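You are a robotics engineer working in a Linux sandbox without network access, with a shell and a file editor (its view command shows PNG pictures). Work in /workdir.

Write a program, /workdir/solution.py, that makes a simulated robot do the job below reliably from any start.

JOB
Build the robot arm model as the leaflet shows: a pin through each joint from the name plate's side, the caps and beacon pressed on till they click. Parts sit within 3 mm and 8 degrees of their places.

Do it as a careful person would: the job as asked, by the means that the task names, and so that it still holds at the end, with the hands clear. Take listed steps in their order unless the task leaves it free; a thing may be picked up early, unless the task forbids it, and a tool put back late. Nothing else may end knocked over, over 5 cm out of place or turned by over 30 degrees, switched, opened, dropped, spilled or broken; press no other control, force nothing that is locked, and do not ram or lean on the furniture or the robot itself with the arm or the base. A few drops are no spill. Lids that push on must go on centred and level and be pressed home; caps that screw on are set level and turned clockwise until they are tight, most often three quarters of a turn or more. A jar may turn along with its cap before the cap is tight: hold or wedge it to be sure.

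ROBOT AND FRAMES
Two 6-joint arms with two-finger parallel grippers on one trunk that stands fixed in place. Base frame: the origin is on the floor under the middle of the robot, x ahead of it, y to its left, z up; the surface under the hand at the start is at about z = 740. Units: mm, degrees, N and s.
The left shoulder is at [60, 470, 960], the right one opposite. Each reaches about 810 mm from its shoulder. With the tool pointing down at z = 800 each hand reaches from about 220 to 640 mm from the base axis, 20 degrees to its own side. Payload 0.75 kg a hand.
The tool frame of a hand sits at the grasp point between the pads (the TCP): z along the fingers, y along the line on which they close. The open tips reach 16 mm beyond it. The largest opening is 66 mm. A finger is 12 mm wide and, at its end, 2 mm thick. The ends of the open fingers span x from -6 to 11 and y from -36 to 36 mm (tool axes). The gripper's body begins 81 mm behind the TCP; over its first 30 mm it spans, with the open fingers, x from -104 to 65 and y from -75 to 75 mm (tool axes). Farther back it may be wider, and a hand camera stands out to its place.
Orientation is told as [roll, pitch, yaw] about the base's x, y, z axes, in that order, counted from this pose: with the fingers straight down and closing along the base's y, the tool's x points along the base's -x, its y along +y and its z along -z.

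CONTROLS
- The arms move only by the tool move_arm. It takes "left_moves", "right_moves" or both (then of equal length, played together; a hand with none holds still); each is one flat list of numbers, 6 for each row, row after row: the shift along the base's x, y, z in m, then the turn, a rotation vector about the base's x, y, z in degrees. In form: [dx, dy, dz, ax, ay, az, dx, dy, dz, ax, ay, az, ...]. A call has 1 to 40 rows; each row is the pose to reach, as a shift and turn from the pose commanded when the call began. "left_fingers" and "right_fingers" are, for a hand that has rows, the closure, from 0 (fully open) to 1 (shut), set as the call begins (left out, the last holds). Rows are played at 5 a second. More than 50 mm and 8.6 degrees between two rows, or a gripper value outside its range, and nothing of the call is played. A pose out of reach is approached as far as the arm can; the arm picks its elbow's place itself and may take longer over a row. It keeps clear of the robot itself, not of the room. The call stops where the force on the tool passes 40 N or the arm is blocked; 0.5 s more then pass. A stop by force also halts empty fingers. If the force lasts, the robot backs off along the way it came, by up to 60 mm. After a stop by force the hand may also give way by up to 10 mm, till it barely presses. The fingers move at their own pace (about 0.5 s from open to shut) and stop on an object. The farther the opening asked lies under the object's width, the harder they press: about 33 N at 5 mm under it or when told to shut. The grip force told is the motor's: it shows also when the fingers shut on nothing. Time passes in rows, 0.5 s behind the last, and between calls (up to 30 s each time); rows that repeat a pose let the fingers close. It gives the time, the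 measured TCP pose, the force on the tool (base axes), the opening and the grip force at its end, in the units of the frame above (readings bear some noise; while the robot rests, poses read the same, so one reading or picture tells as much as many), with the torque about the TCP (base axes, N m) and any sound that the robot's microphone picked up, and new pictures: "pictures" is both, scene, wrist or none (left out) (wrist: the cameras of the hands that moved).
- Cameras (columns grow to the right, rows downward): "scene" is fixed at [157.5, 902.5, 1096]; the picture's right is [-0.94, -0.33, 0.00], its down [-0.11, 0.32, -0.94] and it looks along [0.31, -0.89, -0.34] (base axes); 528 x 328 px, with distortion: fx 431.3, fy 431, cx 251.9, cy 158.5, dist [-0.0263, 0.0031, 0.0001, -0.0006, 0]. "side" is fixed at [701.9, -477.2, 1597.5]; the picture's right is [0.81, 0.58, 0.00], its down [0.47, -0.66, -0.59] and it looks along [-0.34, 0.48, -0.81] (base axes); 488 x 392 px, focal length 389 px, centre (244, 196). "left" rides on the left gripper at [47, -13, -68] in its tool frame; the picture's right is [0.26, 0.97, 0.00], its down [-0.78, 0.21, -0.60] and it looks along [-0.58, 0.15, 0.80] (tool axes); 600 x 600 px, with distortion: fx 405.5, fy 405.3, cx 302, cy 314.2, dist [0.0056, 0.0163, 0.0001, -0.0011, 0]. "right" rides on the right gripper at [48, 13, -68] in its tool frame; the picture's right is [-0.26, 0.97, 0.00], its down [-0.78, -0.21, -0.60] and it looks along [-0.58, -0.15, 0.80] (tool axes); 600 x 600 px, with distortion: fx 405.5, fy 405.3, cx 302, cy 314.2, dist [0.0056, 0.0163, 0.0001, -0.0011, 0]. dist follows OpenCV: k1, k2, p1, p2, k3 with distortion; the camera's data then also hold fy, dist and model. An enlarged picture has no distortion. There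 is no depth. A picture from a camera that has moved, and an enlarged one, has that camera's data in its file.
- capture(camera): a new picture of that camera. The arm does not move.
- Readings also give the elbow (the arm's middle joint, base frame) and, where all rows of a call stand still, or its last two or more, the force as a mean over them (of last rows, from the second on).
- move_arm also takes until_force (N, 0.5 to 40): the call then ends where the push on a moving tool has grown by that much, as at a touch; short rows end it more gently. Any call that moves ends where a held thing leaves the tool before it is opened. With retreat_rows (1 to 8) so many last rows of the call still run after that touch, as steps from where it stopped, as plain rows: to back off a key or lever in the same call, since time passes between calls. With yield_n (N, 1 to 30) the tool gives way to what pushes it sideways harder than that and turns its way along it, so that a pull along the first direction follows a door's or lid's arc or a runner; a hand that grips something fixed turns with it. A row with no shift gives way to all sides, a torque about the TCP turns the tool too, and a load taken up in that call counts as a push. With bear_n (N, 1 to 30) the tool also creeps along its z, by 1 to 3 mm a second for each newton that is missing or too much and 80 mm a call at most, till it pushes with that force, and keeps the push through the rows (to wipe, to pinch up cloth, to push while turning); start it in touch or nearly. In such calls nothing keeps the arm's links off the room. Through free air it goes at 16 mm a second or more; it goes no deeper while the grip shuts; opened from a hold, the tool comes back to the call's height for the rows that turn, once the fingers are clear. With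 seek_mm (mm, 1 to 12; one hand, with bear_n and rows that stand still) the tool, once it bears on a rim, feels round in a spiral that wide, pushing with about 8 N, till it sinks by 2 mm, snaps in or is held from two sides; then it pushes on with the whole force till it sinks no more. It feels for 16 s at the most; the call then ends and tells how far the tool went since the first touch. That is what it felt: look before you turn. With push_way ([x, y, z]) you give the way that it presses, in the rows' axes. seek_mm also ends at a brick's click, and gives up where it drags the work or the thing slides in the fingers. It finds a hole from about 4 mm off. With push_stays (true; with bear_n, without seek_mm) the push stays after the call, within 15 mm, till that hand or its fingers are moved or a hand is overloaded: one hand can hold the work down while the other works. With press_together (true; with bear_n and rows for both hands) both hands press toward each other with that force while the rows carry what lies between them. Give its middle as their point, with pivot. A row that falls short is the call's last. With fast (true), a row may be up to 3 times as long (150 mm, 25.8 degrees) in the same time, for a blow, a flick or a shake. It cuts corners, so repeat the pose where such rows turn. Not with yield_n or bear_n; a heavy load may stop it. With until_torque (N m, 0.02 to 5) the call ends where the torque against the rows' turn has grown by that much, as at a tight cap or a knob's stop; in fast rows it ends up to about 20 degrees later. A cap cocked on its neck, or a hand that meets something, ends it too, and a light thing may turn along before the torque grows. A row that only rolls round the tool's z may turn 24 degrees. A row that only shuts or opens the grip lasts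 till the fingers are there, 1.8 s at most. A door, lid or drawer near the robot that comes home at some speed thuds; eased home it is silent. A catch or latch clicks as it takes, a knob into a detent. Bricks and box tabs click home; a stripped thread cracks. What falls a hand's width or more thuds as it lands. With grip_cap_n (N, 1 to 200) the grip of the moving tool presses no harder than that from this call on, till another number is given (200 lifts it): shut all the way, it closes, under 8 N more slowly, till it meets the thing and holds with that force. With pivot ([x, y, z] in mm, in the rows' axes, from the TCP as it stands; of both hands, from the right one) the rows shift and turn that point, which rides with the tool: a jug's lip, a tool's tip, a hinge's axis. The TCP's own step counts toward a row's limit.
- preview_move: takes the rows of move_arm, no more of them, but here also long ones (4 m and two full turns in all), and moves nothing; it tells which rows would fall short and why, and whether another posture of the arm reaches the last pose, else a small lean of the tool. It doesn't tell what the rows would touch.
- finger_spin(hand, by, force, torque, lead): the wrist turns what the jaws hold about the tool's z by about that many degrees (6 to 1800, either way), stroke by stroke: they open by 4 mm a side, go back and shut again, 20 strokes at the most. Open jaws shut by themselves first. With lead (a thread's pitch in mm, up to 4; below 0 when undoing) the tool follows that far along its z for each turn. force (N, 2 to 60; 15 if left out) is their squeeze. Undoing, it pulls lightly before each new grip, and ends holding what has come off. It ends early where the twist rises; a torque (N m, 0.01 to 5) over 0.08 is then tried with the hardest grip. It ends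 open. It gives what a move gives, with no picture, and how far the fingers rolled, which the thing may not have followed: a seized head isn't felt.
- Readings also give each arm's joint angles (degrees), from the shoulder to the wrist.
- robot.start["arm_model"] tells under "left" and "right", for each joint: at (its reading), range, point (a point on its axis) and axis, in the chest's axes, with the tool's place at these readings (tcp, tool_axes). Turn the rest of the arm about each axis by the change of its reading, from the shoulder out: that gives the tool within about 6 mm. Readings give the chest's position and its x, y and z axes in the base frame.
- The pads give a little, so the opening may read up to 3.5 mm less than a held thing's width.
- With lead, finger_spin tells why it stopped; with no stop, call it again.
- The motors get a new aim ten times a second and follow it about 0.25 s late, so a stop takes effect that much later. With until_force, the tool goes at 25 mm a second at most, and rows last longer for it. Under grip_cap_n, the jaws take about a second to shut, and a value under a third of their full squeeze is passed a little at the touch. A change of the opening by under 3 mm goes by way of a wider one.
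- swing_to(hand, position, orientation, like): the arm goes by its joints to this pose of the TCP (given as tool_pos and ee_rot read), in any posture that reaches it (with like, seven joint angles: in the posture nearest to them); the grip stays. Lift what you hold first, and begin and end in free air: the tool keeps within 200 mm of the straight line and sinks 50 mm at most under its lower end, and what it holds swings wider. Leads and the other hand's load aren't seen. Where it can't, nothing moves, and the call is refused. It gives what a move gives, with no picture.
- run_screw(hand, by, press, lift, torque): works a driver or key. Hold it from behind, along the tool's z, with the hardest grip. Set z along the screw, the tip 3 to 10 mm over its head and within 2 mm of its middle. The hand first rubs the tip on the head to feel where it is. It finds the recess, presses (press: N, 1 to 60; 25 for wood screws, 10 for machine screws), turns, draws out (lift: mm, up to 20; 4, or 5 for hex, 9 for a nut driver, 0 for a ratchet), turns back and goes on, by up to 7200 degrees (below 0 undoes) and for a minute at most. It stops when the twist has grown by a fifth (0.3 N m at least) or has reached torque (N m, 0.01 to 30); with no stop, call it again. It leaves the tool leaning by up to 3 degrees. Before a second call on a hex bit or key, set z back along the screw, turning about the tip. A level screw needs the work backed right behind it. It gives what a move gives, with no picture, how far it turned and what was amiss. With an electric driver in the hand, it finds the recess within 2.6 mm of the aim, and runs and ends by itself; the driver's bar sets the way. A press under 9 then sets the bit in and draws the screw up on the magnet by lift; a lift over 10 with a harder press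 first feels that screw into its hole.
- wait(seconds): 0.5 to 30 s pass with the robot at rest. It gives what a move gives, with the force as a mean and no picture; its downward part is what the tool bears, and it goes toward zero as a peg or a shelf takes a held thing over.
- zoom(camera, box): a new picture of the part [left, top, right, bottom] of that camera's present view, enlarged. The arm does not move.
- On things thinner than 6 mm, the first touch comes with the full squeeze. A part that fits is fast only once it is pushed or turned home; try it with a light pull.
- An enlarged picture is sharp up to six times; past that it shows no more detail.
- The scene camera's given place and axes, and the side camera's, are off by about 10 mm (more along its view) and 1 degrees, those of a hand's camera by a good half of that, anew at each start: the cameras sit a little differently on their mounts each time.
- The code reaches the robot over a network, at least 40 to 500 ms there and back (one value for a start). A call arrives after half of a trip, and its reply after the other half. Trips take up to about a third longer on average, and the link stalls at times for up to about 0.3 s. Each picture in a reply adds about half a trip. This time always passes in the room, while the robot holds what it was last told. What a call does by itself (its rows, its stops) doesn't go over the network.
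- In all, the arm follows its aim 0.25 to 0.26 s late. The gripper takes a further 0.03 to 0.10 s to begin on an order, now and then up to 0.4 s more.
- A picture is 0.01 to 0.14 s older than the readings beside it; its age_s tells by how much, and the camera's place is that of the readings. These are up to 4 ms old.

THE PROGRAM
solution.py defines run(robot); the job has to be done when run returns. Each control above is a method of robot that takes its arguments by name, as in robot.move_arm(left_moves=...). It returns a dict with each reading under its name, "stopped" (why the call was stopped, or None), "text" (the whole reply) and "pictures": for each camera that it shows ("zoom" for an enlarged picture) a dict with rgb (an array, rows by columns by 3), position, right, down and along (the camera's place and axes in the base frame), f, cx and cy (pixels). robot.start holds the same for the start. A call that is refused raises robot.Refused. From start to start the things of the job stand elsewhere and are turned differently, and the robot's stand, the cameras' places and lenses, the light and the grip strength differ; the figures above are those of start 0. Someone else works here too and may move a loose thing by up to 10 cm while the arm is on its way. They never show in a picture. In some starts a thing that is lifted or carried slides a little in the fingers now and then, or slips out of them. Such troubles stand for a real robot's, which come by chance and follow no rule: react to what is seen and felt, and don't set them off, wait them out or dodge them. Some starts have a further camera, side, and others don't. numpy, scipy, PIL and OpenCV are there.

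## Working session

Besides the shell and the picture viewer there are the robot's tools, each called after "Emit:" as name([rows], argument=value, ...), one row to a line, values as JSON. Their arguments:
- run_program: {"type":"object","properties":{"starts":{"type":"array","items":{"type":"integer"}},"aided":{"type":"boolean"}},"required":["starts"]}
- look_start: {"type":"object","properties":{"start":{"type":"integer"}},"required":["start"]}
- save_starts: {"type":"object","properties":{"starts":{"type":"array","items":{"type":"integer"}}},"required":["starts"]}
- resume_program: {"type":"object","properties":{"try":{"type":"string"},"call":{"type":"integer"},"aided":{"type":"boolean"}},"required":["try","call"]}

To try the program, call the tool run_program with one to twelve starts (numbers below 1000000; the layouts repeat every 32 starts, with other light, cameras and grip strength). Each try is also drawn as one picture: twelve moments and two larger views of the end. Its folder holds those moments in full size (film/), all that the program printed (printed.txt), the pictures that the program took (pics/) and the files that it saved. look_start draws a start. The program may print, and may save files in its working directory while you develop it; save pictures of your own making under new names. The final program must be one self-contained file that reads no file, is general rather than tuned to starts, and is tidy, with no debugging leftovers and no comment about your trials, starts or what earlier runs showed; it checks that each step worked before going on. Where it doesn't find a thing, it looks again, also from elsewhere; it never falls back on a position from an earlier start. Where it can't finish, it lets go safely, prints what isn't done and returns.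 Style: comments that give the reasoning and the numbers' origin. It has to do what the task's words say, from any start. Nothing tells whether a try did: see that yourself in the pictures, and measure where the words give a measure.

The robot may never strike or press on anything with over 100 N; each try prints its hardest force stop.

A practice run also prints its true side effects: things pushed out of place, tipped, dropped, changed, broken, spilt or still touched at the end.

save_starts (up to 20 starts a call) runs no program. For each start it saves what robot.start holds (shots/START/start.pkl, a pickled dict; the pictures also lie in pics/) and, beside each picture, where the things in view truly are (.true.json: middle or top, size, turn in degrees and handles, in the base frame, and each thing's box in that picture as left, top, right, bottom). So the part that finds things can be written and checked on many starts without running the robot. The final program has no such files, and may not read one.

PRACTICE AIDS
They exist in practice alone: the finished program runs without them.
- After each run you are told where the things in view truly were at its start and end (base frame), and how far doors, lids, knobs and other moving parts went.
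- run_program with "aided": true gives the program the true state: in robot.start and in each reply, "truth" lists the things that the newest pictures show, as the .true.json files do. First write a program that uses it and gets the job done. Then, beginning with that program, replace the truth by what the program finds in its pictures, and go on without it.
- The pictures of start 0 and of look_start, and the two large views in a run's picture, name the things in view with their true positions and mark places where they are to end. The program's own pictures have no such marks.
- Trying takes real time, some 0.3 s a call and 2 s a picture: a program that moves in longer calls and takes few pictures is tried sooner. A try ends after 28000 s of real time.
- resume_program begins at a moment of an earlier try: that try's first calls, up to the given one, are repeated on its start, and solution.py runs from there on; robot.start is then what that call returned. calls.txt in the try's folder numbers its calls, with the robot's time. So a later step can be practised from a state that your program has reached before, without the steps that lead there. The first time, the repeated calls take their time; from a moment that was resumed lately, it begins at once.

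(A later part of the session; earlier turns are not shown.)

```bash
cd /workdir && cat src/a_geom.py src/b_parts.py
```

```text
import collections
import contextlib
import functools
import itertools
import math

import cv2
import numpy as np
from scipy.spatial import ConvexHull, cKDTree
from scipy.spatial.distance import cdist
from scipy.spatial.transform import Rotation

# ----------------------------------------------------------------------------
# Poses: 4 x 4 matrices in mm; angles are in degrees unless said otherwise.
# ----------------------------------------------------------------------------

X, Y, Z = np.eye(3)


def norm(v):
    return np.linalg.norm(v, axis=-1)


def unit(v):
    v = np.asarray(v, float)
    return v / np.maximum(norm(v), 1e-12)[..., None]


def rot(axis, degrees):
    return cv2.Rodrigues(unit(axis) * math.radians(degrees))[0]


def rotvec(R):
    return Rotation.from_matrix(R[:3, :3]).as_rotvec(degrees=True)


def pose(R=None, p=(0, 0, 0)):
    T = np.eye(4)
    if R is not None:
        T[:3, :3] = R
    T[:3, 3] = p
    return T


def shift(x=0.0, y=0.0, z=0.0):
    return pose(p=(x, y, z))


def moved(T, by):
    return pose(T[:3, :3], T[:3, 3] + by)


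def inv(T):
    return pose(T[:3, :3].T, -T[:3, :3].T @ T[:3, 3])


def apply(T, points):
    return np.asarray(points, float) @ T[:3, :3].T + T[:3, 3]


def turned_about(T, R, point):
    return pose(R @ T[:3, :3], R @ (T[:3, 3] - point) + point)


def angle(a, b):
    return math.degrees(math.acos(np.clip(unit(a) @ unit(b), -1, 1)))


def turn_onto(a, b):
    """The smallest rotation that takes direction a to direction b."""
    axis = np.cross(unit(a), unit(b))
    if norm(axis) < 1e-9:
        axis = np.cross(a, X if abs(unit(a)[0]) < 0.9 else Y)
    return rot(axis, angle(a, b))


def between(A, B, share):
    turn = rotvec(B[:3, :3] @ A[:3, :3].T)
    return pose(rot(turn, norm(turn) * share) @ A[:3, :3], A[:3, 3] + (B[:3, 3] - A[:3, 3]) * share)


def gap(A, B):
    """How far two poses are apart: (mm, degrees)."""
    return norm(A[:3, 3] - B[:3, 3]), norm(rotvec(A[:3, :3] @ B[:3, :3].T))


def differ(A, B, mm, degrees):
    return np.greater(gap(A, B), (mm, degrees)).any()


def heading(v):
    return math.degrees(math.atan2(v[1], v[0]))


def level(T, height=0.0):
    return pose(rot(Z, heading(T[:, 0])), (*T[:2, 3], height))


def stepped(T, step):
    """T after a step in its own axes: a shift step[:3] and a turn step[3:]."""
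    return T @ pose(rot(step[3:], norm(step[3:])), step[:3])


def own_step(A, B):
    """The step in A's own axes that takes it to B."""
    D = inv(A) @ B
    return np.r_[D[:3, 3], rotvec(D)]


def lever(T):
    """The matrix that restates a small step in T's own axes in the frame that T is given in."""
    R, L = T[:3, :3], np.zeros((6, 6))
    L[:3, :3], L[3:, 3:], L[:3, 3:] = R, R, np.radians(np.cross(T[:3, 3], R.T).T)
    return L


# ----------------------------------------------------------------------------
# Shapes: unions of convex solids.  They serve for fitting to pictures (edges),
# for telling what hides what (rays) and for keeping clear (distances).
# ----------------------------------------------------------------------------

def box(xs, ys, zs):
    """Corners of a box; a single number h stands for the span from -h to h."""
    spans = [(-s, s) if np.isscalar(s) else s for s in (xs, ys, zs)]
    return np.array(list(itertools.product(*spans)), float)


def arc(radius, start=0.0, end=350.0, centre=(0, 0), step=10.0):
    a = np.radians(np.linspace(start, end, round(abs(end - start) / step) + 1))
    return np.c_[np.cos(a), np.sin(a)] * radius + centre


def rounded(xs, ys, radius):
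    (x0, x1), (y0, y1), r = xs, ys, radius
    corners = [(x1 - r, y1 - r), (x0 + r, y1 - r), (x0 + r, y0 + r), (x1 - r, y0 + r)]
    return np.vstack([arc(r, 90 * k, 90 * k + 90, c, 15) for k, c in enumerate(corners)])


def slab(outline_xy, z0, z1):
    return np.array([(x, y, z) for x, y in outline_xy for z in (z0, z1)], float)


def plate(outline_xz, y0, y1):
    return np.array([(x, y, z) for x, z in outline_xz for y in (y0, y1)], float)


def lathed(profile, centre=(0, 0)):
    """A convex body turned about z from (radius, z) pairs."""
    return np.array([(x, y, z) for r, z in profile for x, y in arc(r, centre=centre)], float)


def domed(radius, z0, z1, rounding):
    return lathed([(radius, z0), *arc(rounding, 0, 90, (radius - rounding, z1 - rounding), 22.5)])


def fence(centre, inner, wall, zs):
    """Four walls round a rectangular hollow with the given half sizes."""
    (a, b), at = inner, np.r_[centre, 0]
    return [at + box(a + wall, (s * b, s * (b + wall)), zs) for s in (-1, 1)] + \
           [at + box((s * a, s * (a + wall)), b, zs) for s in (-1, 1)]


class Shape:
    """A union of convex solids, with the rims of its bores as (centre, outward axis, radius)."""

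    def __init__(self, solids, bores=(), spacing=1.5):
        self.solids = [np.asarray(s, float) for s in solids]
        self.corners = np.vstack(self.solids)
        self.low, self.high = self.corners.min(0), self.corners.max(0)
        self.middle = (self.low + self.high) / 2
        self.radius = norm(self.corners - self.middle).max()
        self.planes, self.balls, samples = [], [], []
        for points in self.solids:
            hull = ConvexHull(points)
            faces = hull.equations
            self.planes.append(faces[np.unique(np.round(faces, 4) + 0.0, axis=0, return_index=True)[1]])
            centre = (points.min(0) + points.max(0)) / 2
            self.balls.append((centre, norm(points - centre).max()))
            for i, k in np.argwhere(hull.neighbors > np.arange(len(faces))[:, None]):
                n1, n2 = faces[i, :3], faces[hull.neighbors[i, k], :3]
                if n1 @ n2 < 0.99995:
                    a, b = points[np.delete(hull.simplices[i], k)]
                    count = max(1, round(norm(b - a) / spacing))
                    along = (np.arange(count)[:, None] + 0.5) / count
                    samples.append(np.c_[a + (b - a) * along, np.tile(np.r_[unit(b - a), n1, n2], (count, 1))])
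        p, d, n1, n2 = np.split(np.vstack(samples), 4, axis=1)
        # Where solids meet, a face may be covered: its edge is then an inner corner, or no edge at all.
        cos = (n1 * n2).sum(1)[:, None]
        in1, in2 = unit(n1 * cos - n2), unit(n2 * cos - n1)
        covered1 = self.distance(p + 0.05 * in1 + 0.01 * n1) < 0
        covered2 = self.distance(p + 0.05 * in2 + 0.01 * n2) < 0
        free = np.where(covered1[:, None], n2, n1)
        corner = self.distance(p - 0.1 * np.where(covered1[:, None], in2, in1) + 0.05 * free) < 0
        keep = ~(covered1 | covered2) | ((covered1 ^ covered2) & corner)
        n1, n2 = np.where(covered1[:, None], -n1, n1), np.where(covered2[:, None], -n2, n2)
        samples = [np.c_[p, d, n1, n2, covered1 | covered2][keep]]
        for centre, axis, radius in bores:
            axis = np.asarray(axis, float)
            u = turn_onto(Z, axis)[:, :2].T
            spoke = arc(1, 0, 345, step=15) @ u
            samples.append(np.c_[centre + radius * spoke, np.cross(axis, spoke), np.tile(np.r_[axis, axis, 1], (24, 1))])
        self.edge, self.edge_way, self.face1, self.face2, hollow = np.split(np.vstack(samples), [3, 6, 9, 12], axis=1)
        self.hollow = hollow[:, 0] > 0
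        self.sharp = self.hollow | ((self.face1 * self.face2).sum(1) < math.cos(math.radians(29)))

    def distance(self, points, within=np.inf):
        """Signed distance of points (a lower bound outside); solids farther than `within` are skipped."""
        out = np.full(len(points), float(min(within, 1e6)))
        for planes, (centre, radius) in zip(self.planes, self.balls):
            near = np.flatnonzero(((points - centre) ** 2).sum(1) < (radius + within) ** 2)
            if len(near):
                out[near] = np.minimum(out[near], (points[near] @ planes[:, :3].T + planes[:, 3]).max(1))
        return out

    def hides(self, eye, points, grown=-0.03):
        """Which of the straight lines from the eye to the points pass through the shape."""
        rays = points - eye
        length2 = (rays ** 2).sum(1)
        hidden = np.zeros(len(points), bool)
        for planes, (centre, radius) in zip(self.planes, self.balls):
            share = np.clip(rays @ (centre - eye) / length2, 0, 1)
            near = np.flatnonzero(~hidden & (norm(eye + rays * share[:, None] - centre) < radius + 2 * max(grown, 0)))
            if len(near):
                start = planes[:, :3] @ eye + planes[:, 3] - grown
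                rate = rays[near] @ planes[:, :3].T
                rate[np.abs(rate) < 1e-9] = 1e-9
                cross = -start / rate
                enter, leave = np.where(rate < 0, cross, 0).max(1), np.where(rate > 0, cross, 1).min(1)
                hidden[near] = np.maximum(enter, 0) < np.minimum(leave, 1)
        return hidden

    def visible_edges(self, eye):
        """Indices of the edge samples seen from the eye, and which of them are outlines."""
        look = unit(eye - self.edge)
        a, b = (self.face1 * look).sum(1), (self.face2 * look).sum(1)
        outline = ((a > 0) != (b > 0)) & ~self.hollow
        # A face seen nearly edge-on has its two edges too close together to tell apart.
        index = np.flatnonzero(outline | (self.sharp & (np.minimum(a, b) > 0.06)))
        index = index[~self.hides(eye, self.edge[index])]
        return index, outline[index]
from a_geom import *


# ----------------------------------------------------------------------------
# The kit.  All sizes are measured by fitting these shapes to enlarged pictures.
# Every part goes to its seat along its own -z.  In the base's frame x runs from
# the post to the cube's pocket, and the name plate's side is -y.
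# ----------------------------------------------------------------------------

TABLE = 740.0
CHEEK = 13.4   # half the width of a fork, outside
HOLE = 4.5     # radius of the pin holes


def peg(x, y, z0, z1):
    return lathed([(4, z0), (4, z1 - 1.2), (2.8, z1)], (x, y))


def tongue(x, z0, z1):
    """The 22 x 14 mm end that goes into a fork, chamfered at z1."""
    return np.vstack([box(11, 7, (z0, z1 - math.copysign(2.5, z1 - z0))), box(9, 5, (z1, z1))]) + (x, 0, 0)


def through(x, z, half):
    return [((x, s * half, z), (0, s, 0), HOLE) for s in (-1, 1)]


def fork(z, way):
    """Solids and bores of a fork with its hole at height z, open upward (way 1) or downward (-1)."""
    back = z - 23 * way
    cheek = np.vstack([arc(17, 0, 180 * way, (0, z)), [(-17, back), (17, back)]])
    solids = [plate(cheek, 7.4 * s, CHEEK * s) for s in (-1, 1)] + [box(11.4, 7.4, (back, z - 18 * way))]
    solids += [box((11.4 * s, 17 * s), 7.4, (back, z + 2 * way)) for s in (-1, 1)]
    return solids, through(0, z, CHEEK)


def pocket(centre, inner, zs, lead, wall=2.9):
    """Like a fence, with a lead-in at the top."""
    (a, b), at, (z0, z1) = inner, np.r_[centre, 0], zs
    cut = ((0, z0), (0, z1 - lead), (lead, z1), (wall, z1), (wall, z0))
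    return [at + [(x, s * (b + u), z) for x in (-a - wall, a + wall) for u, z in cut] for s in (-1, 1)] + \
           [at + [(s * (a + u), y, z) for y in (-b - lead, b + lead) for u, z in cut] for s in (-1, 1)]


def base_shape():
    return Shape([slab(rounded((-61.8, 132.2), (-58, 42), 14), 0, 14), lathed([(24, 14), (24, 22.5), (22.5, 24)]),
                  np.vstack([box(10, 10, (24, 38)), box(8, 8, (40, 40))]), peg(-42, -40, 14, 23)]
                 + pocket((109.4, 0), (11.5, 11.5), (14, 20), 1.5) + pocket((62.2, -46.1), (30.6, 3), (14, 22), 1.2), spacing=2.5)


def ring_shape():
    inner, outer = arc(24.6, 0, 360), arc(29, 0, 360)
    return Shape([slab(np.vstack([inner[i:i + 2], outer[i:i + 2]]), 0, 10) for i in range(36)], spacing=2.5)


def shoulder_shape():
    solids, bores = fork(40, 1)
    return Shape(solids + [lathed([(27, 0), (27, 17)]), slab(rounded((-55, -15), (-13, 13), 4), 0, 17), peg(-41, 0, 17, 29)], bores)


def upper_arm_shape():
    end = np.vstack([tongue(10, -37.6, -64), plate([(-1, -34)], -7, 7)])
    beam = plate([(21, -37.6), (-1, -34), (-21, 37.6), (1, 34)], -7, 7)
    return Shape([end, end * (-1, 1, -1), beam], through(10, -46, 7) + through(-10, 46, 7))


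def forearm_shape():
    solids, bores = fork(0, -1)
    solids += [box((-50, -17), 10, (6.2, 15)), peg(-37.1, 0, 15, 27), tongue(88.1, -8, 14),
               plate([(17, 0), (17, 22), (68.2, -8), (64, -28)], -7, 7),
               plate([(68.2, -8), (64, -28), (93.1, -28), (99.1, -22), (99.1, -8)], -7, 7)]
    return Shape(solids, bores + through(88.1, -4, 7))


def head_shape():
    solids, bores = fork(0, -1)
    solids += [box((17, 63), (7.4 * s, CHEEK * s), (3.2, 13.9)) for s in (-1, 1)]
    solids += [box(xs, 7.4, (3.2, 13.9)) for xs in ((17, 25.5), (34.5, 47.5), (56.5, 63))]
    return Shape(solids, bores)


def finger_tray_shape():
    across = pose(rot(Z, 90))
    solids = [slab(rounded((-93.7, 50.5), (-26, 211), 6), 0, 6)] + fence((-63.7, 175), (7.4, 11.4), 3.3, (6, 27))
    solids += [apply(across, tongue(0, 6, top)) + (x, y, 0) for x, y, top in ((-63.7, 72.6, 48), (21, 145, 60))]
    return Shape(solids + fence((-26.5, 0), (8.6, 5.7), 1.8, (6, 28)) + fence((26.5, 0), (8.6, 5.7), 1.8, (6, 28)), spacing=4)


def pin_tray_shape():
    return Shape([slab(rounded((-35.5, 84.5), (-132, 84), 6), 0, 6)] + fence((24.5, -102), (30.6, 3), 3, (6, 14)), spacing=4)


def leaflet_shape():
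    """An A3 sheet leaning back by 30 degrees, with its stand behind it and some millimetres to spare."""
    return Shape([plate([(-8, 0), (148, 270), (180, 0)], -224, 224)], spacing=20)


class Thing:
    """A thing on the table, and where it is taken to be."""

    def __init__(self, name, shape, colours, rests=(np.eye(3),), twins=(Z, 1), holds=(), steady=1):
        self.name, self.shape, self.colours = name, shape, colours
        self.rests, self.steady = rests, steady   # how it can lie, but for its heading; in the first so many it may be laid down
        axis, count = twins
        self.twins = np.array([pose(rot(axis, 360 * k / count)) for k in range(count)])   # turns that leave it the same
        self.round = count > 4
        self.holds = holds   # (point between the pads, line on which they close, width there, how much worse than the best)
        self.parent, self.local = None, None   # the thing or hand that carries it (None: the table), and its pose there
        self.goes_on(None, None, 0)

    def goes_on(self, mate, seat, depth, tip=(0, 0, 0)):
        """Its seat in the mate's frame, how far short of the seat the two can first touch, and its own point that does."""
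        self.mate, self.seat, self.depth, self.tip = mate, seat, depth, np.array(tip)
        return self

    @property
    def known(self):
        return self.local is not None

    @property
    def pose(self):
        return self.parent.pose @ self.local if self.parent else self.local

    @property
    def chain(self):
        """Itself and all that carries it."""
        return [self] + (self.parent.chain if self.parent else [])

    @property
    def middle(self):
        return apply(self.pose, self.shape.middle)

    @property
    def goal(self):
        return self.mate.pose @ self.seat

    @property
    def short(self):
        """How far it is from its seat, along its way there."""
        return (inv(self.goal) @ self.pose)[2, 3]

    def lying(self, R, spot):
        """Its pose when it lies on the table, turned by R, with its middle over a spot."""
        x, y = np.asarray(spot)[:2] - (R @ self.shape.middle)[:2]
        return pose(R, (x, y, TABLE - (self.shape.corners @ R[2]).min()))

    def twin_near(self, where, like):
        """Of the poses that are the same as `where` for this thing, the one turned most like `like`."""
        if self.round:
            return pose(turn_onto(like[:3, 2], where[:3, 2]) @ like[:3, :3], where[:3, 3])
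        return min(where @ self.twins, key=lambda T: gap(T, like)[1])


class Kit:
    """All things of the job, and the seats that the leaflet gives them."""

    def __init__(self):
        def drum(name, shape, colours, height, width, rests=(np.eye(3),), steady=1):
            return Thing(name, shape, colours, rests, (Z, 24), [((0, 0, height), Y, width, 0)], steady)

        flat, flipped, sides = np.eye(3), rot(X, 180), (rot(X, 90), rot(X, -90))
        self.base = Thing("base", base_shape(), ("slate",),
                          holds=[((0, 0, 32), X, 20, 0), ((0, 0, 32), Y, 20, 0)] + [((0, 0, 21), rot(Z, a) @ X, 48, 1) for a in (30, 60, 120, 150)])
        self.finger_tray = Thing("finger tray", finger_tray_shape(), ("grey",))
        self.pin_tray = Thing("pin tray", pin_tray_shape(), ("grey",))
        self.leaflet = Thing("leaflet", leaflet_shape(), ("paper",))

        self.ring = drum("ring", ring_shape(), ("mint",), 7.5, 58).goes_on(self.base, shift(z=14), 26)
        self.cube = Thing("cube", Shape([box(10.9, 10.9, (0.1, 21.9))], spacing=1), ("yellow",), twins=(Z, 4),
                          holds=[((0, 0, 16.5), Y, 22, 0)]).goes_on(self.base, shift(109.4, 0, 14), 6)
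        self.shoulder = Thing("shoulder", shoulder_shape(), ("green",),
                              holds=[((0, 0, 33), Y, 2 * CHEEK, 0), ((0, 0, 33), X, 34, 0)]
                              + [((0, 0, 11), rot(Z, a) @ Y, 54, 1.5) for a in (-40, -20, 20, 40)]).goes_on(self.base, shift(z=24), 16)
        self.motor = drum("motor", Shape([lathed([(12.1, 0), (12.1, 24)]), domed(12, 24, 29, 1.8)], spacing=1), ("black", "steel"), 17, 24)
        self.motor.goes_on(self.shoulder, shift(-41, 0, 17), 12)
        beam = rot(Y, -15.6)
        self.upper_arm = Thing("upper arm", upper_arm_shape(), ("cream",), sides, (Y, 2),
                               [(beam @ (0, y, z), beam @ X, 20.2, z / 40) for y in (-2, 2) for z in (0, 20)]
                               + [((-10, y, 49), X, 22, 1.5) for y in (-2, 2)], 2)
        self.upper_arm.goes_on(self.shoulder, shift(-10, 0, 86), 35, (10, 0, -64))
        self.forearm = Thing("forearm", forearm_shape(), ("green",), (rot(Y, -10),) + sides,
                             holds=[((6, 0, 12), Y, 2 * CHEEK, 0), ((32, 0, 3), Y, 14, 0.5), ((38, 0, -1.4), rot(Y, 30.6) @ Z, 19, 1.5),
                                    ((88.1, 0, 3), X, 22, 4)], steady=3)
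        self.forearm.goes_on(self.upper_arm, shift(-10, 0, 46), 35, (0, 0, -17))
        bore = [((0, 0, 14), Z, 4.6), ((0, 0, 0), -Z, 4.6)]
        self.weight = drum("counterweight", Shape([lathed([(10, 0), (10, 14)])], bore, 1), ("steel",), 10.5, 20)
        self.weight.goes_on(self.forearm, shift(-37.1, 0, 15), 12)
        self.head = Thing("gripper head", head_shape(), ("cream",), (rot(Y, 18),) + sides + (flipped, flipped @ rot(Y, -11)),
                          holds=[((5, 0, 11), Y, 2 * CHEEK, 0), ((41, 0, 8.5), Y, 2 * CHEEK, 1), ((41, 0, 8.5), Z, 10.7, 1.5),
                                 ((0, 0, 21), X, 34, 3)], steady=4)
        self.head.goes_on(self.forearm, shift(88.1, 0, -4), 35, (0, 0, -17))
        finger = Shape([box(5.9, 11.9, (0, 9.9)), np.vstack([box(4, 7, (0, -39)), box(2, 4, (-47, -47))])], spacing=1)
        holds = [((x, 0, 7), Y, 24, abs(x)) for x in (-3, 0, 3)] + [((0, 0, 7), X, 12, 0), ((0, 0, -16), X, 8, 1), ((0, 0, -17), Y, 14, 1)]
        self.fingers = [Thing(name, finger, ("orange",), (rot(Y, 87),), (Z, 2), holds)
                        .goes_on(self.head, shift(x, 0, 13.9), 47, (0, 0, -47)) for name, x in (("inner finger", 30), ("outer finger", 52))]
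        self.beacon = drum("beacon", Shape([lathed([(10, 0), (10, 9)]), domed(9.9, 9, 27, 7.6)], spacing=1), ("red", "black"), 14, 20)
        self.beacon.goes_on(self.base, shift(-42, -40, 14), 9)
        self.name_plate = Thing("name plate", Shape([box(30, 2.5, (0, 30))]), ("green",), sides[1:], (Z, 2),
                                [((0, 0, 23), Y, 5, 0)] + [((0, y, 25), X, 60, abs(y)) for y in (-6.5, 0, 6.5)])
        self.name_plate.goes_on(self.base, shift(62.2, -46.1, 14), 8)

        pin = Shape([lathed([(11, 8), (11, 0)]), lathed([(4, 0), (4, -27), (3, -28)]),
                     lathed([(3, -28), (3, -33.5), (2, -35)])], spacing=1)
        cap = Shape([domed(11, 0, 11, 1.4)], [((0, 0, 0), -Z, 3.4)], 1)
        self.pins, self.caps = [], []
        for joint, outer, z in (("shoulder", self.shoulder, 40), ("elbow", self.forearm, 0), ("wrist", self.head, 0)):
            self.pins.append(drum(joint + " pin", pin, ("black",), 7, 22, (rot(X, 77),)))
            self.pins[-1].goes_on(outer, pose(rot(X, 90), (0, -CHEEK, z)), 35, (0, 0, -35))
            self.caps.append(drum(joint + " cap", cap, ("blue",), 7, 22, (flat, sides[0], flipped), 2))
            self.caps[-1].holds.append(((0, 0, 9), Y, 22, 1))
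            self.caps[-1].goes_on(outer, pose(rot(X, -90), (0, 28 - CHEEK, z - 0.3)), 7)   # a pin lies low in its hole

        joints = list(zip(self.pins, self.caps))
        self.parts = [self.ring, self.cube, self.shoulder, self.motor, self.upper_arm, *joints[0], self.forearm, *joints[1],
                      self.weight, self.head, *joints[2], *self.fingers, self.beacon, self.name_plate]   # in the leaflet's order
        self.cap_of, self.pin_of = dict(joints), dict(zip(self.caps, self.pins))
        self.things = [self.base, self.finger_tray, self.pin_tray, self.leaflet, *self.parts]
        # Where the trays keep their parts.
        self.cradles = {self.name_plate: (self.pin_tray, pose(rot(Z, 180), (24.5, -102, 6)))}
        for k in range(3):
            self.cradles[self.pins[k]] = (self.pin_tray, pose(rot(Y, -90), (-13.5, 48 * k - 48, 17)))
            self.cradles[self.caps[k]] = (self.pin_tray, pose(rot(Y, 90), (51.3, 48 * k - 48, 17)))
        for k in range(2):
            self.cradles[self.fingers[k]] = (self.finger_tray, pose(rot(Z, 90), (53 * k - 26.5, 0, 53)))
```

```bash
cd /workdir && cat src/c_arm.py
```

```text
from b_parts import *


# ----------------------------------------------------------------------------
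# The arms.  Link lengths and ranges are those of robot.start["arm_model"].
# ----------------------------------------------------------------------------

UPPER_LINK, FORE_LINK, HAND_LINK = np.array([59.5, 0, 300]), 300.0, 199.7
OPEN = 66.0
PAD = 2.5   # the pads' middle, along the tool's x
# Ranges in use: inside the joints' own, and clear of the stretched elbow (11.2) and the straight wrist (0).
LOWEST, HIGHEST = np.array([-100, -60, 21, -168, 9, -169]), np.array([100, 68.5, 160, 168, 120, 169])
# A finger in tool axes, y counted from its pad outward; fitted to the hand cameras' pictures of it.
FINGER = np.array([(8.81, -0.12, 17.67), (8.81, 1.55, 17.67), (-1.12, -0.12, 16.74), (-1.12, 1.55, 16.74),
                   (20.3, 6.41, -42.52), (20.3, 29.48, -42.52), (-24.24, 6.41, -46.7), (-24.24, 29.48, -46.7)])
# The fingers' rail, the wrist, the motor's housing and the camera: spans in tool axes, and a size of ball to fill them with.
HAND_BODY = [((-30, 30), (-75, 75), (-115, -81), 15), ((-35, 35), (-35, 35), (-225, -115), 30),
             ((-104, -30), (-25, 25), (-160, -95), 18), ((30, 66), (-35, 35), (-110, -58), 13)]


def fingers_at(width):
    return [(FINGER + (0, width / 2, 0)) * (1, s, 1) for s in (1, -1)]


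class Trouble(Exception):
    """A step did not go as meant."""


def spins(axis, degrees):
    """Rotation matrices about y (axis 1) or z (axis 2) for an array of angles."""
    a = np.radians(degrees)
    i, j = (2, 0) if axis == 1 else (0, 1)
    R = np.zeros(np.shape(a) + (3, 3))
    R[..., axis, axis], R[..., i, i], R[..., j, j], R[..., j, i], R[..., i, j] = 1, np.cos(a), np.cos(a), np.sin(a), -np.sin(a)
    return R


def squared_up(R):
    U, _, V = np.linalg.svd(R)
    return U @ V


class Arm:
    """One arm: its geometry, where it truly is, and what its friction is doing."""

    def __init__(self, name):
        self.name = name
        self.side = s = 1 if name == "left" else -1
        self.signs = np.array([-s, 1, 1, -s, 1, -s])
        self.shoulder = np.array([60, 470 * s, 960])
        # The camera's place on the hand by design; each start's own is found from the fingers in its picture.
        self.design_mount = pose(squared_up(np.c_[[.256 * s, .967, 0], [-.776, .205 * s, -.597], [-.577, .152 * s, .802]]),
                                 (47.3, -12.5 * s, -68))
        self.mount = self.design_mount
        self.offsets = np.zeros(6)   # true joint angles less their readings
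        self.usual = np.zeros(6)     # the part of the offsets that is the same in all postures
        self.white = None            # gains that take the colour cast out of this hand's pictures
        self.jaws = Thing(name + " jaws", Shape(fingers_at(OPEN + 0.1), spacing=1), ("black",))
        self.chain = [self]
        self.reading, self.width, self.force = None, OPEN, np.zeros(3)
        self.aim = None              # the joint angles commanded, None when unknown
        self.way = np.zeros(6)       # per joint, -1 to 1: on which side of its friction the command stands
        self.trim = np.zeros((2, 6))
        self.held = None
        self.opening = OPEN          # how far the fingers have room to open where they are
        self.way_out = None          # the pose to which the hand backs out of a tight place

    def frames(self, q):
        """Elbow, wrist and tool pose for (arrays of) joint angles."""
        q = np.asarray(q, float)
        upper = spins(2, q[..., 0]) @ spins(1, q[..., 1])
        fore = upper @ spins(1, q[..., 2])
        elbow = self.shoulder + upper @ UPPER_LINK
        wrist = elbow + fore[..., 2] * FORE_LINK
        T = np.zeros(q.shape[:-1] + (4, 4))
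        T[..., :3, :3] = fore @ spins(2, q[..., 3]) @ spins(1, q[..., 4]) @ spins(2, q[..., 5])
        T[..., :3, 3], T[..., 3, 3] = wrist + T[..., :3, 2] * HAND_LINK, 1
        return elbow, wrist, T

    def tool_at(self, q):
        return self.frames(q)[2]

    def joints_for(self, T, leeway=0.0):
        """True joint angles for (arrays of) tool poses, and how awkward each is (inf: out of range by over `leeway`)."""
        w = T[..., :3, 3] - T[..., :3, 2] * HAND_LINK - self.shoulder
        link, crank = norm(UPPER_LINK), math.atan2(UPPER_LINK[0], UPPER_LINK[2])
        cos = np.clip((norm(w) ** 2 - link ** 2 - FORE_LINK ** 2) / (2 * link * FORE_LINK), -1, 1)
        bend = np.arccos(cos)
        lean = np.arctan2(norm(w[..., :2]), w[..., 2]) - np.arctan2(FORE_LINK * np.sin(bend), link + FORE_LINK * cos)
        waist = np.arctan2(w[..., 1], w[..., 0])
        M = np.swapaxes(spins(2, np.degrees(waist)) @ spins(1, np.degrees(lean + bend)), -1, -2) @ T[..., :3, :3]
        q = np.degrees(np.stack([waist, lean - crank, bend + crank, np.arctan2(M[..., 1, 2], M[..., 0, 2]),
                                 np.arccos(np.clip(M[..., 2, 2], -1, 1)), np.arctan2(M[..., 2, 1], -M[..., 2, 0])], -1))
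        room = np.minimum(q - self.offsets - LOWEST, HIGHEST - q + self.offsets)
        awkward = (np.clip(1 - room / (10, 8, 25, 60, 22, 15), 0, 1) ** 2).sum(-1) * 4
        return q, np.where(room.min(-1) > -leeway, awkward, np.inf)

    def own_steps(self, q):
        """Steps of the tool in its own axes, for a degree of each joint."""
        T, *others = self.tool_at(q + 0.01 * np.eye(7, 6, -1))
        return np.array([own_step(T, other) for other in others]).T / 0.01

    @property
    def q(self):
        return self.reading + self.offsets

    @property
    def tool(self):
        return self.tool_at(self.q)

    pose = tool

    @property
    def pads(self):
        return self.tool @ shift(PAD, 0, 10)

    def read(self, reply):
        self.width, self.force = reply[self.name + "_width"], np.array(reply[self.name + "_contact_force"])
        self.reading = np.delete(reply[self.name + "_joint angles"], 2) * self.signs
        # The angles are told to 0.1 degree, up to 1 mm at the tool: the pose reading gives the finer digits.
        R = Rotation.from_euler("xyz", reply[self.name + "_ee_rot"], degrees=True).as_matrix() * (-1, 1, -1)
        miss, J = own_step(self.tool_at(self.reading), pose(R, reply[self.name + "_tool_pos"])), self.own_steps(self.reading)
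        self.reading = self.reading + np.linalg.solve(J.T @ J + np.eye(6), J.T @ miss)

    def lead(self, q, way):
        """By how much the command has to stand ahead of the joints to move them in the given ways.

        Each joint sags under its load, and friction is a dead band about that.  The shoulder's is by far the
        widest: some 20 mm at the tool.  The figures are fitted to free moves; `trim` follows this robot's own.
        """
        elbow, wrist, tool = self.frames(q + 0.01 * np.eye(7, 6, -1))
        height = 1.3 * elbow[:, 2] + 3.05 * wrist[:, 2] + tool[:, 2, 3] - 7 * tool[:, 2, 0]
        load = (height[1:] - height[0]) / 0.01
        band = (0.13, 0.405 + 0.0187 * abs(load[1]), 0.375, 0.115, 0.17, 0.16) + self.trim[1]
        return load * (0, 0.036, 0.019, 0.132, 0.065, 1.08) + self.trim[0] + way * band

    def learn_friction(self, travel):
        """Only a joint that has just slid tells of its friction, and as each move bears 0.6 mm of noise, little at a time."""
        miss = np.clip(self.aim - self.reading - self.lead(self.q, self.way), -0.6, 0.6)
        self.trim = self.trim + (travel * self.way > 0.5) * miss * (0.01, 0.06, 0.02, 0.01, 0.01, 0.01) * [np.ones(6), self.way]

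    def commands(self, path):
        """Commands that make the joints follow a path.  A joint turns back only where that is worth it."""
        rows, turned_at = [], self.q
        for q in path:
            travel = q - turned_at
            going = (travel * self.way > 0) | (np.abs(travel) > (0.04, 0.06, 0.1, 0.1, 0.1, 0.1))
            self.way, turned_at = np.where(going, np.sign(travel), self.way), np.where(going, q, turned_at)
            rows.append(q - self.offsets + self.lead(q, self.way))
        return rows


class Rig:
    """The link to the robot."""

    def __init__(self, robot):
        self.robot = robot
        self.left, self.right = self.arms = Arm("left"), Arm("right")
        self.clicks = 0
        self.note(robot.start)

    def other(self, arm):
        return self.right if arm is self.left else self.left

    def note(self, reply):
        for arm in self.arms:
            arm.read(reply)
        self.clicks += any(word in reply["text"].partition("heard:")[2][:80] for word in ("snap", "click"))
        return reply

    def regain_aim(self, arm):
        """Rows count from the commanded pose, which is unknown at the start and after a stop; a swing sets it."""
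        arm.way = np.zeros(6)
        aim = arm.reading + arm.lead(arm.q, arm.way)
        T = arm.tool_at(aim)
        angles = Rotation.from_matrix(T[:3, :3] * (-1, 1, -1)).as_euler("xyz", degrees=True)
        try:
            self.note(self.robot.swing_to(hand=arm.name, position=T[:3, 3].tolist(), orientation=angles.tolist(),
                                          like=np.insert(aim * arm.signs, 2, 0).tolist()))
        except self.robot.Refused:
            pass   # the aim is near enough for `trim` to take up the rest
        arm.aim = aim

    def send(self, arm, commands, width=None, free=True):
        """Play joint commands; `width` is the opening to take as they begin, `free` that nothing is touched."""
        aims, before = [arm.aim], arm.reading
        for command in commands:
            tools = arm.tool_at(np.linspace(aims[-1], command, 9))
            mm, degrees = 8 * np.max([gap(A, B) for A, B in zip(tools, tools[1:])], axis=0)
            aims += list(np.linspace(aims[-1], command, int(max(mm / 46, degrees / 8)) + 2)[1:])
        for first in range(1, len(aims), 40):
            start = arm.tool_at(arm.aim)
            rows = [np.r_[(T - start)[:3, 3] / 1000, rotvec(T @ inv(start))] for T in arm.tool_at(aims[first:first + 40])]
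            order = {arm.name + "_moves": np.ravel(rows).tolist()}
            if width is not None:
                order[arm.name + "_fingers"] = float(np.clip(1 - width / OPEN, 0, 1))
            reply = self.note(self.robot.move_arm(**order))
            arm.aim = aims[first:first + 40][-1]
            if reply["stopped"] or "commanded pose is now" in reply["text"]:
                self.regain_aim(arm)
                raise Trouble(f"the {arm.name} arm was stopped: {reply['stopped'] or 'out of reach'}")
        if free:
            arm.learn_friction(arm.reading - before)

    def follow(self, arm, path, width=None, free=True):
        commands = arm.commands(path)
        self.send(arm, commands + commands[-1:], width, free)

    def travel(self, arm, corners, width=None):
        """At full pace through a series of joint angles, easing in and out."""
        first, last = corners[1] - corners[0], corners[-2] - corners[-1]
        eased = [corners[-1] + last * min(share, share * 12 / (norm(last) + 1e-6)) for share in (0.4, 0.2, 0.07, 0)]
        self.follow(arm, [corners[0] + first * min(0.2, 2 / (norm(first) + 1e-6)), *corners[1:-1], *eased], width)

    def line(self, arm, goal, pace=8.0, start=None, free=True):
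        """Straight to a pose at about `pace` mm a row, easing off at the end; from `start`, if the hand is a little off it."""
        start = arm.tool if start is None else start
        mm, degrees = gap(start, goal)
        shares = np.sin(np.linspace(0, math.pi / 2, int(max(mm / pace, degrees / 4) * 1.3) + 3))
        path, awkward = arm.joints_for(np.array([between(start, goal, s) for s in shares]), 5)
        if np.abs(np.diff([arm.q, *path], axis=0)).max() > 25 or np.isinf(awkward[-1]):
            raise Trouble(f"the {arm.name} arm cannot go straight there")
        self.follow(arm, path, free=free)

    def grip(self, arm, width):
        """Open or shut the fingers with the arm standing still."""
        arm.way = arm.way * np.where(np.abs(arm.way) == 1, (1, 0.7, 0.7, 1, 1, 1), 1)
        self.send(arm, [arm.reading + arm.lead(arm.q, arm.way)] * 4, width, free=False)
```

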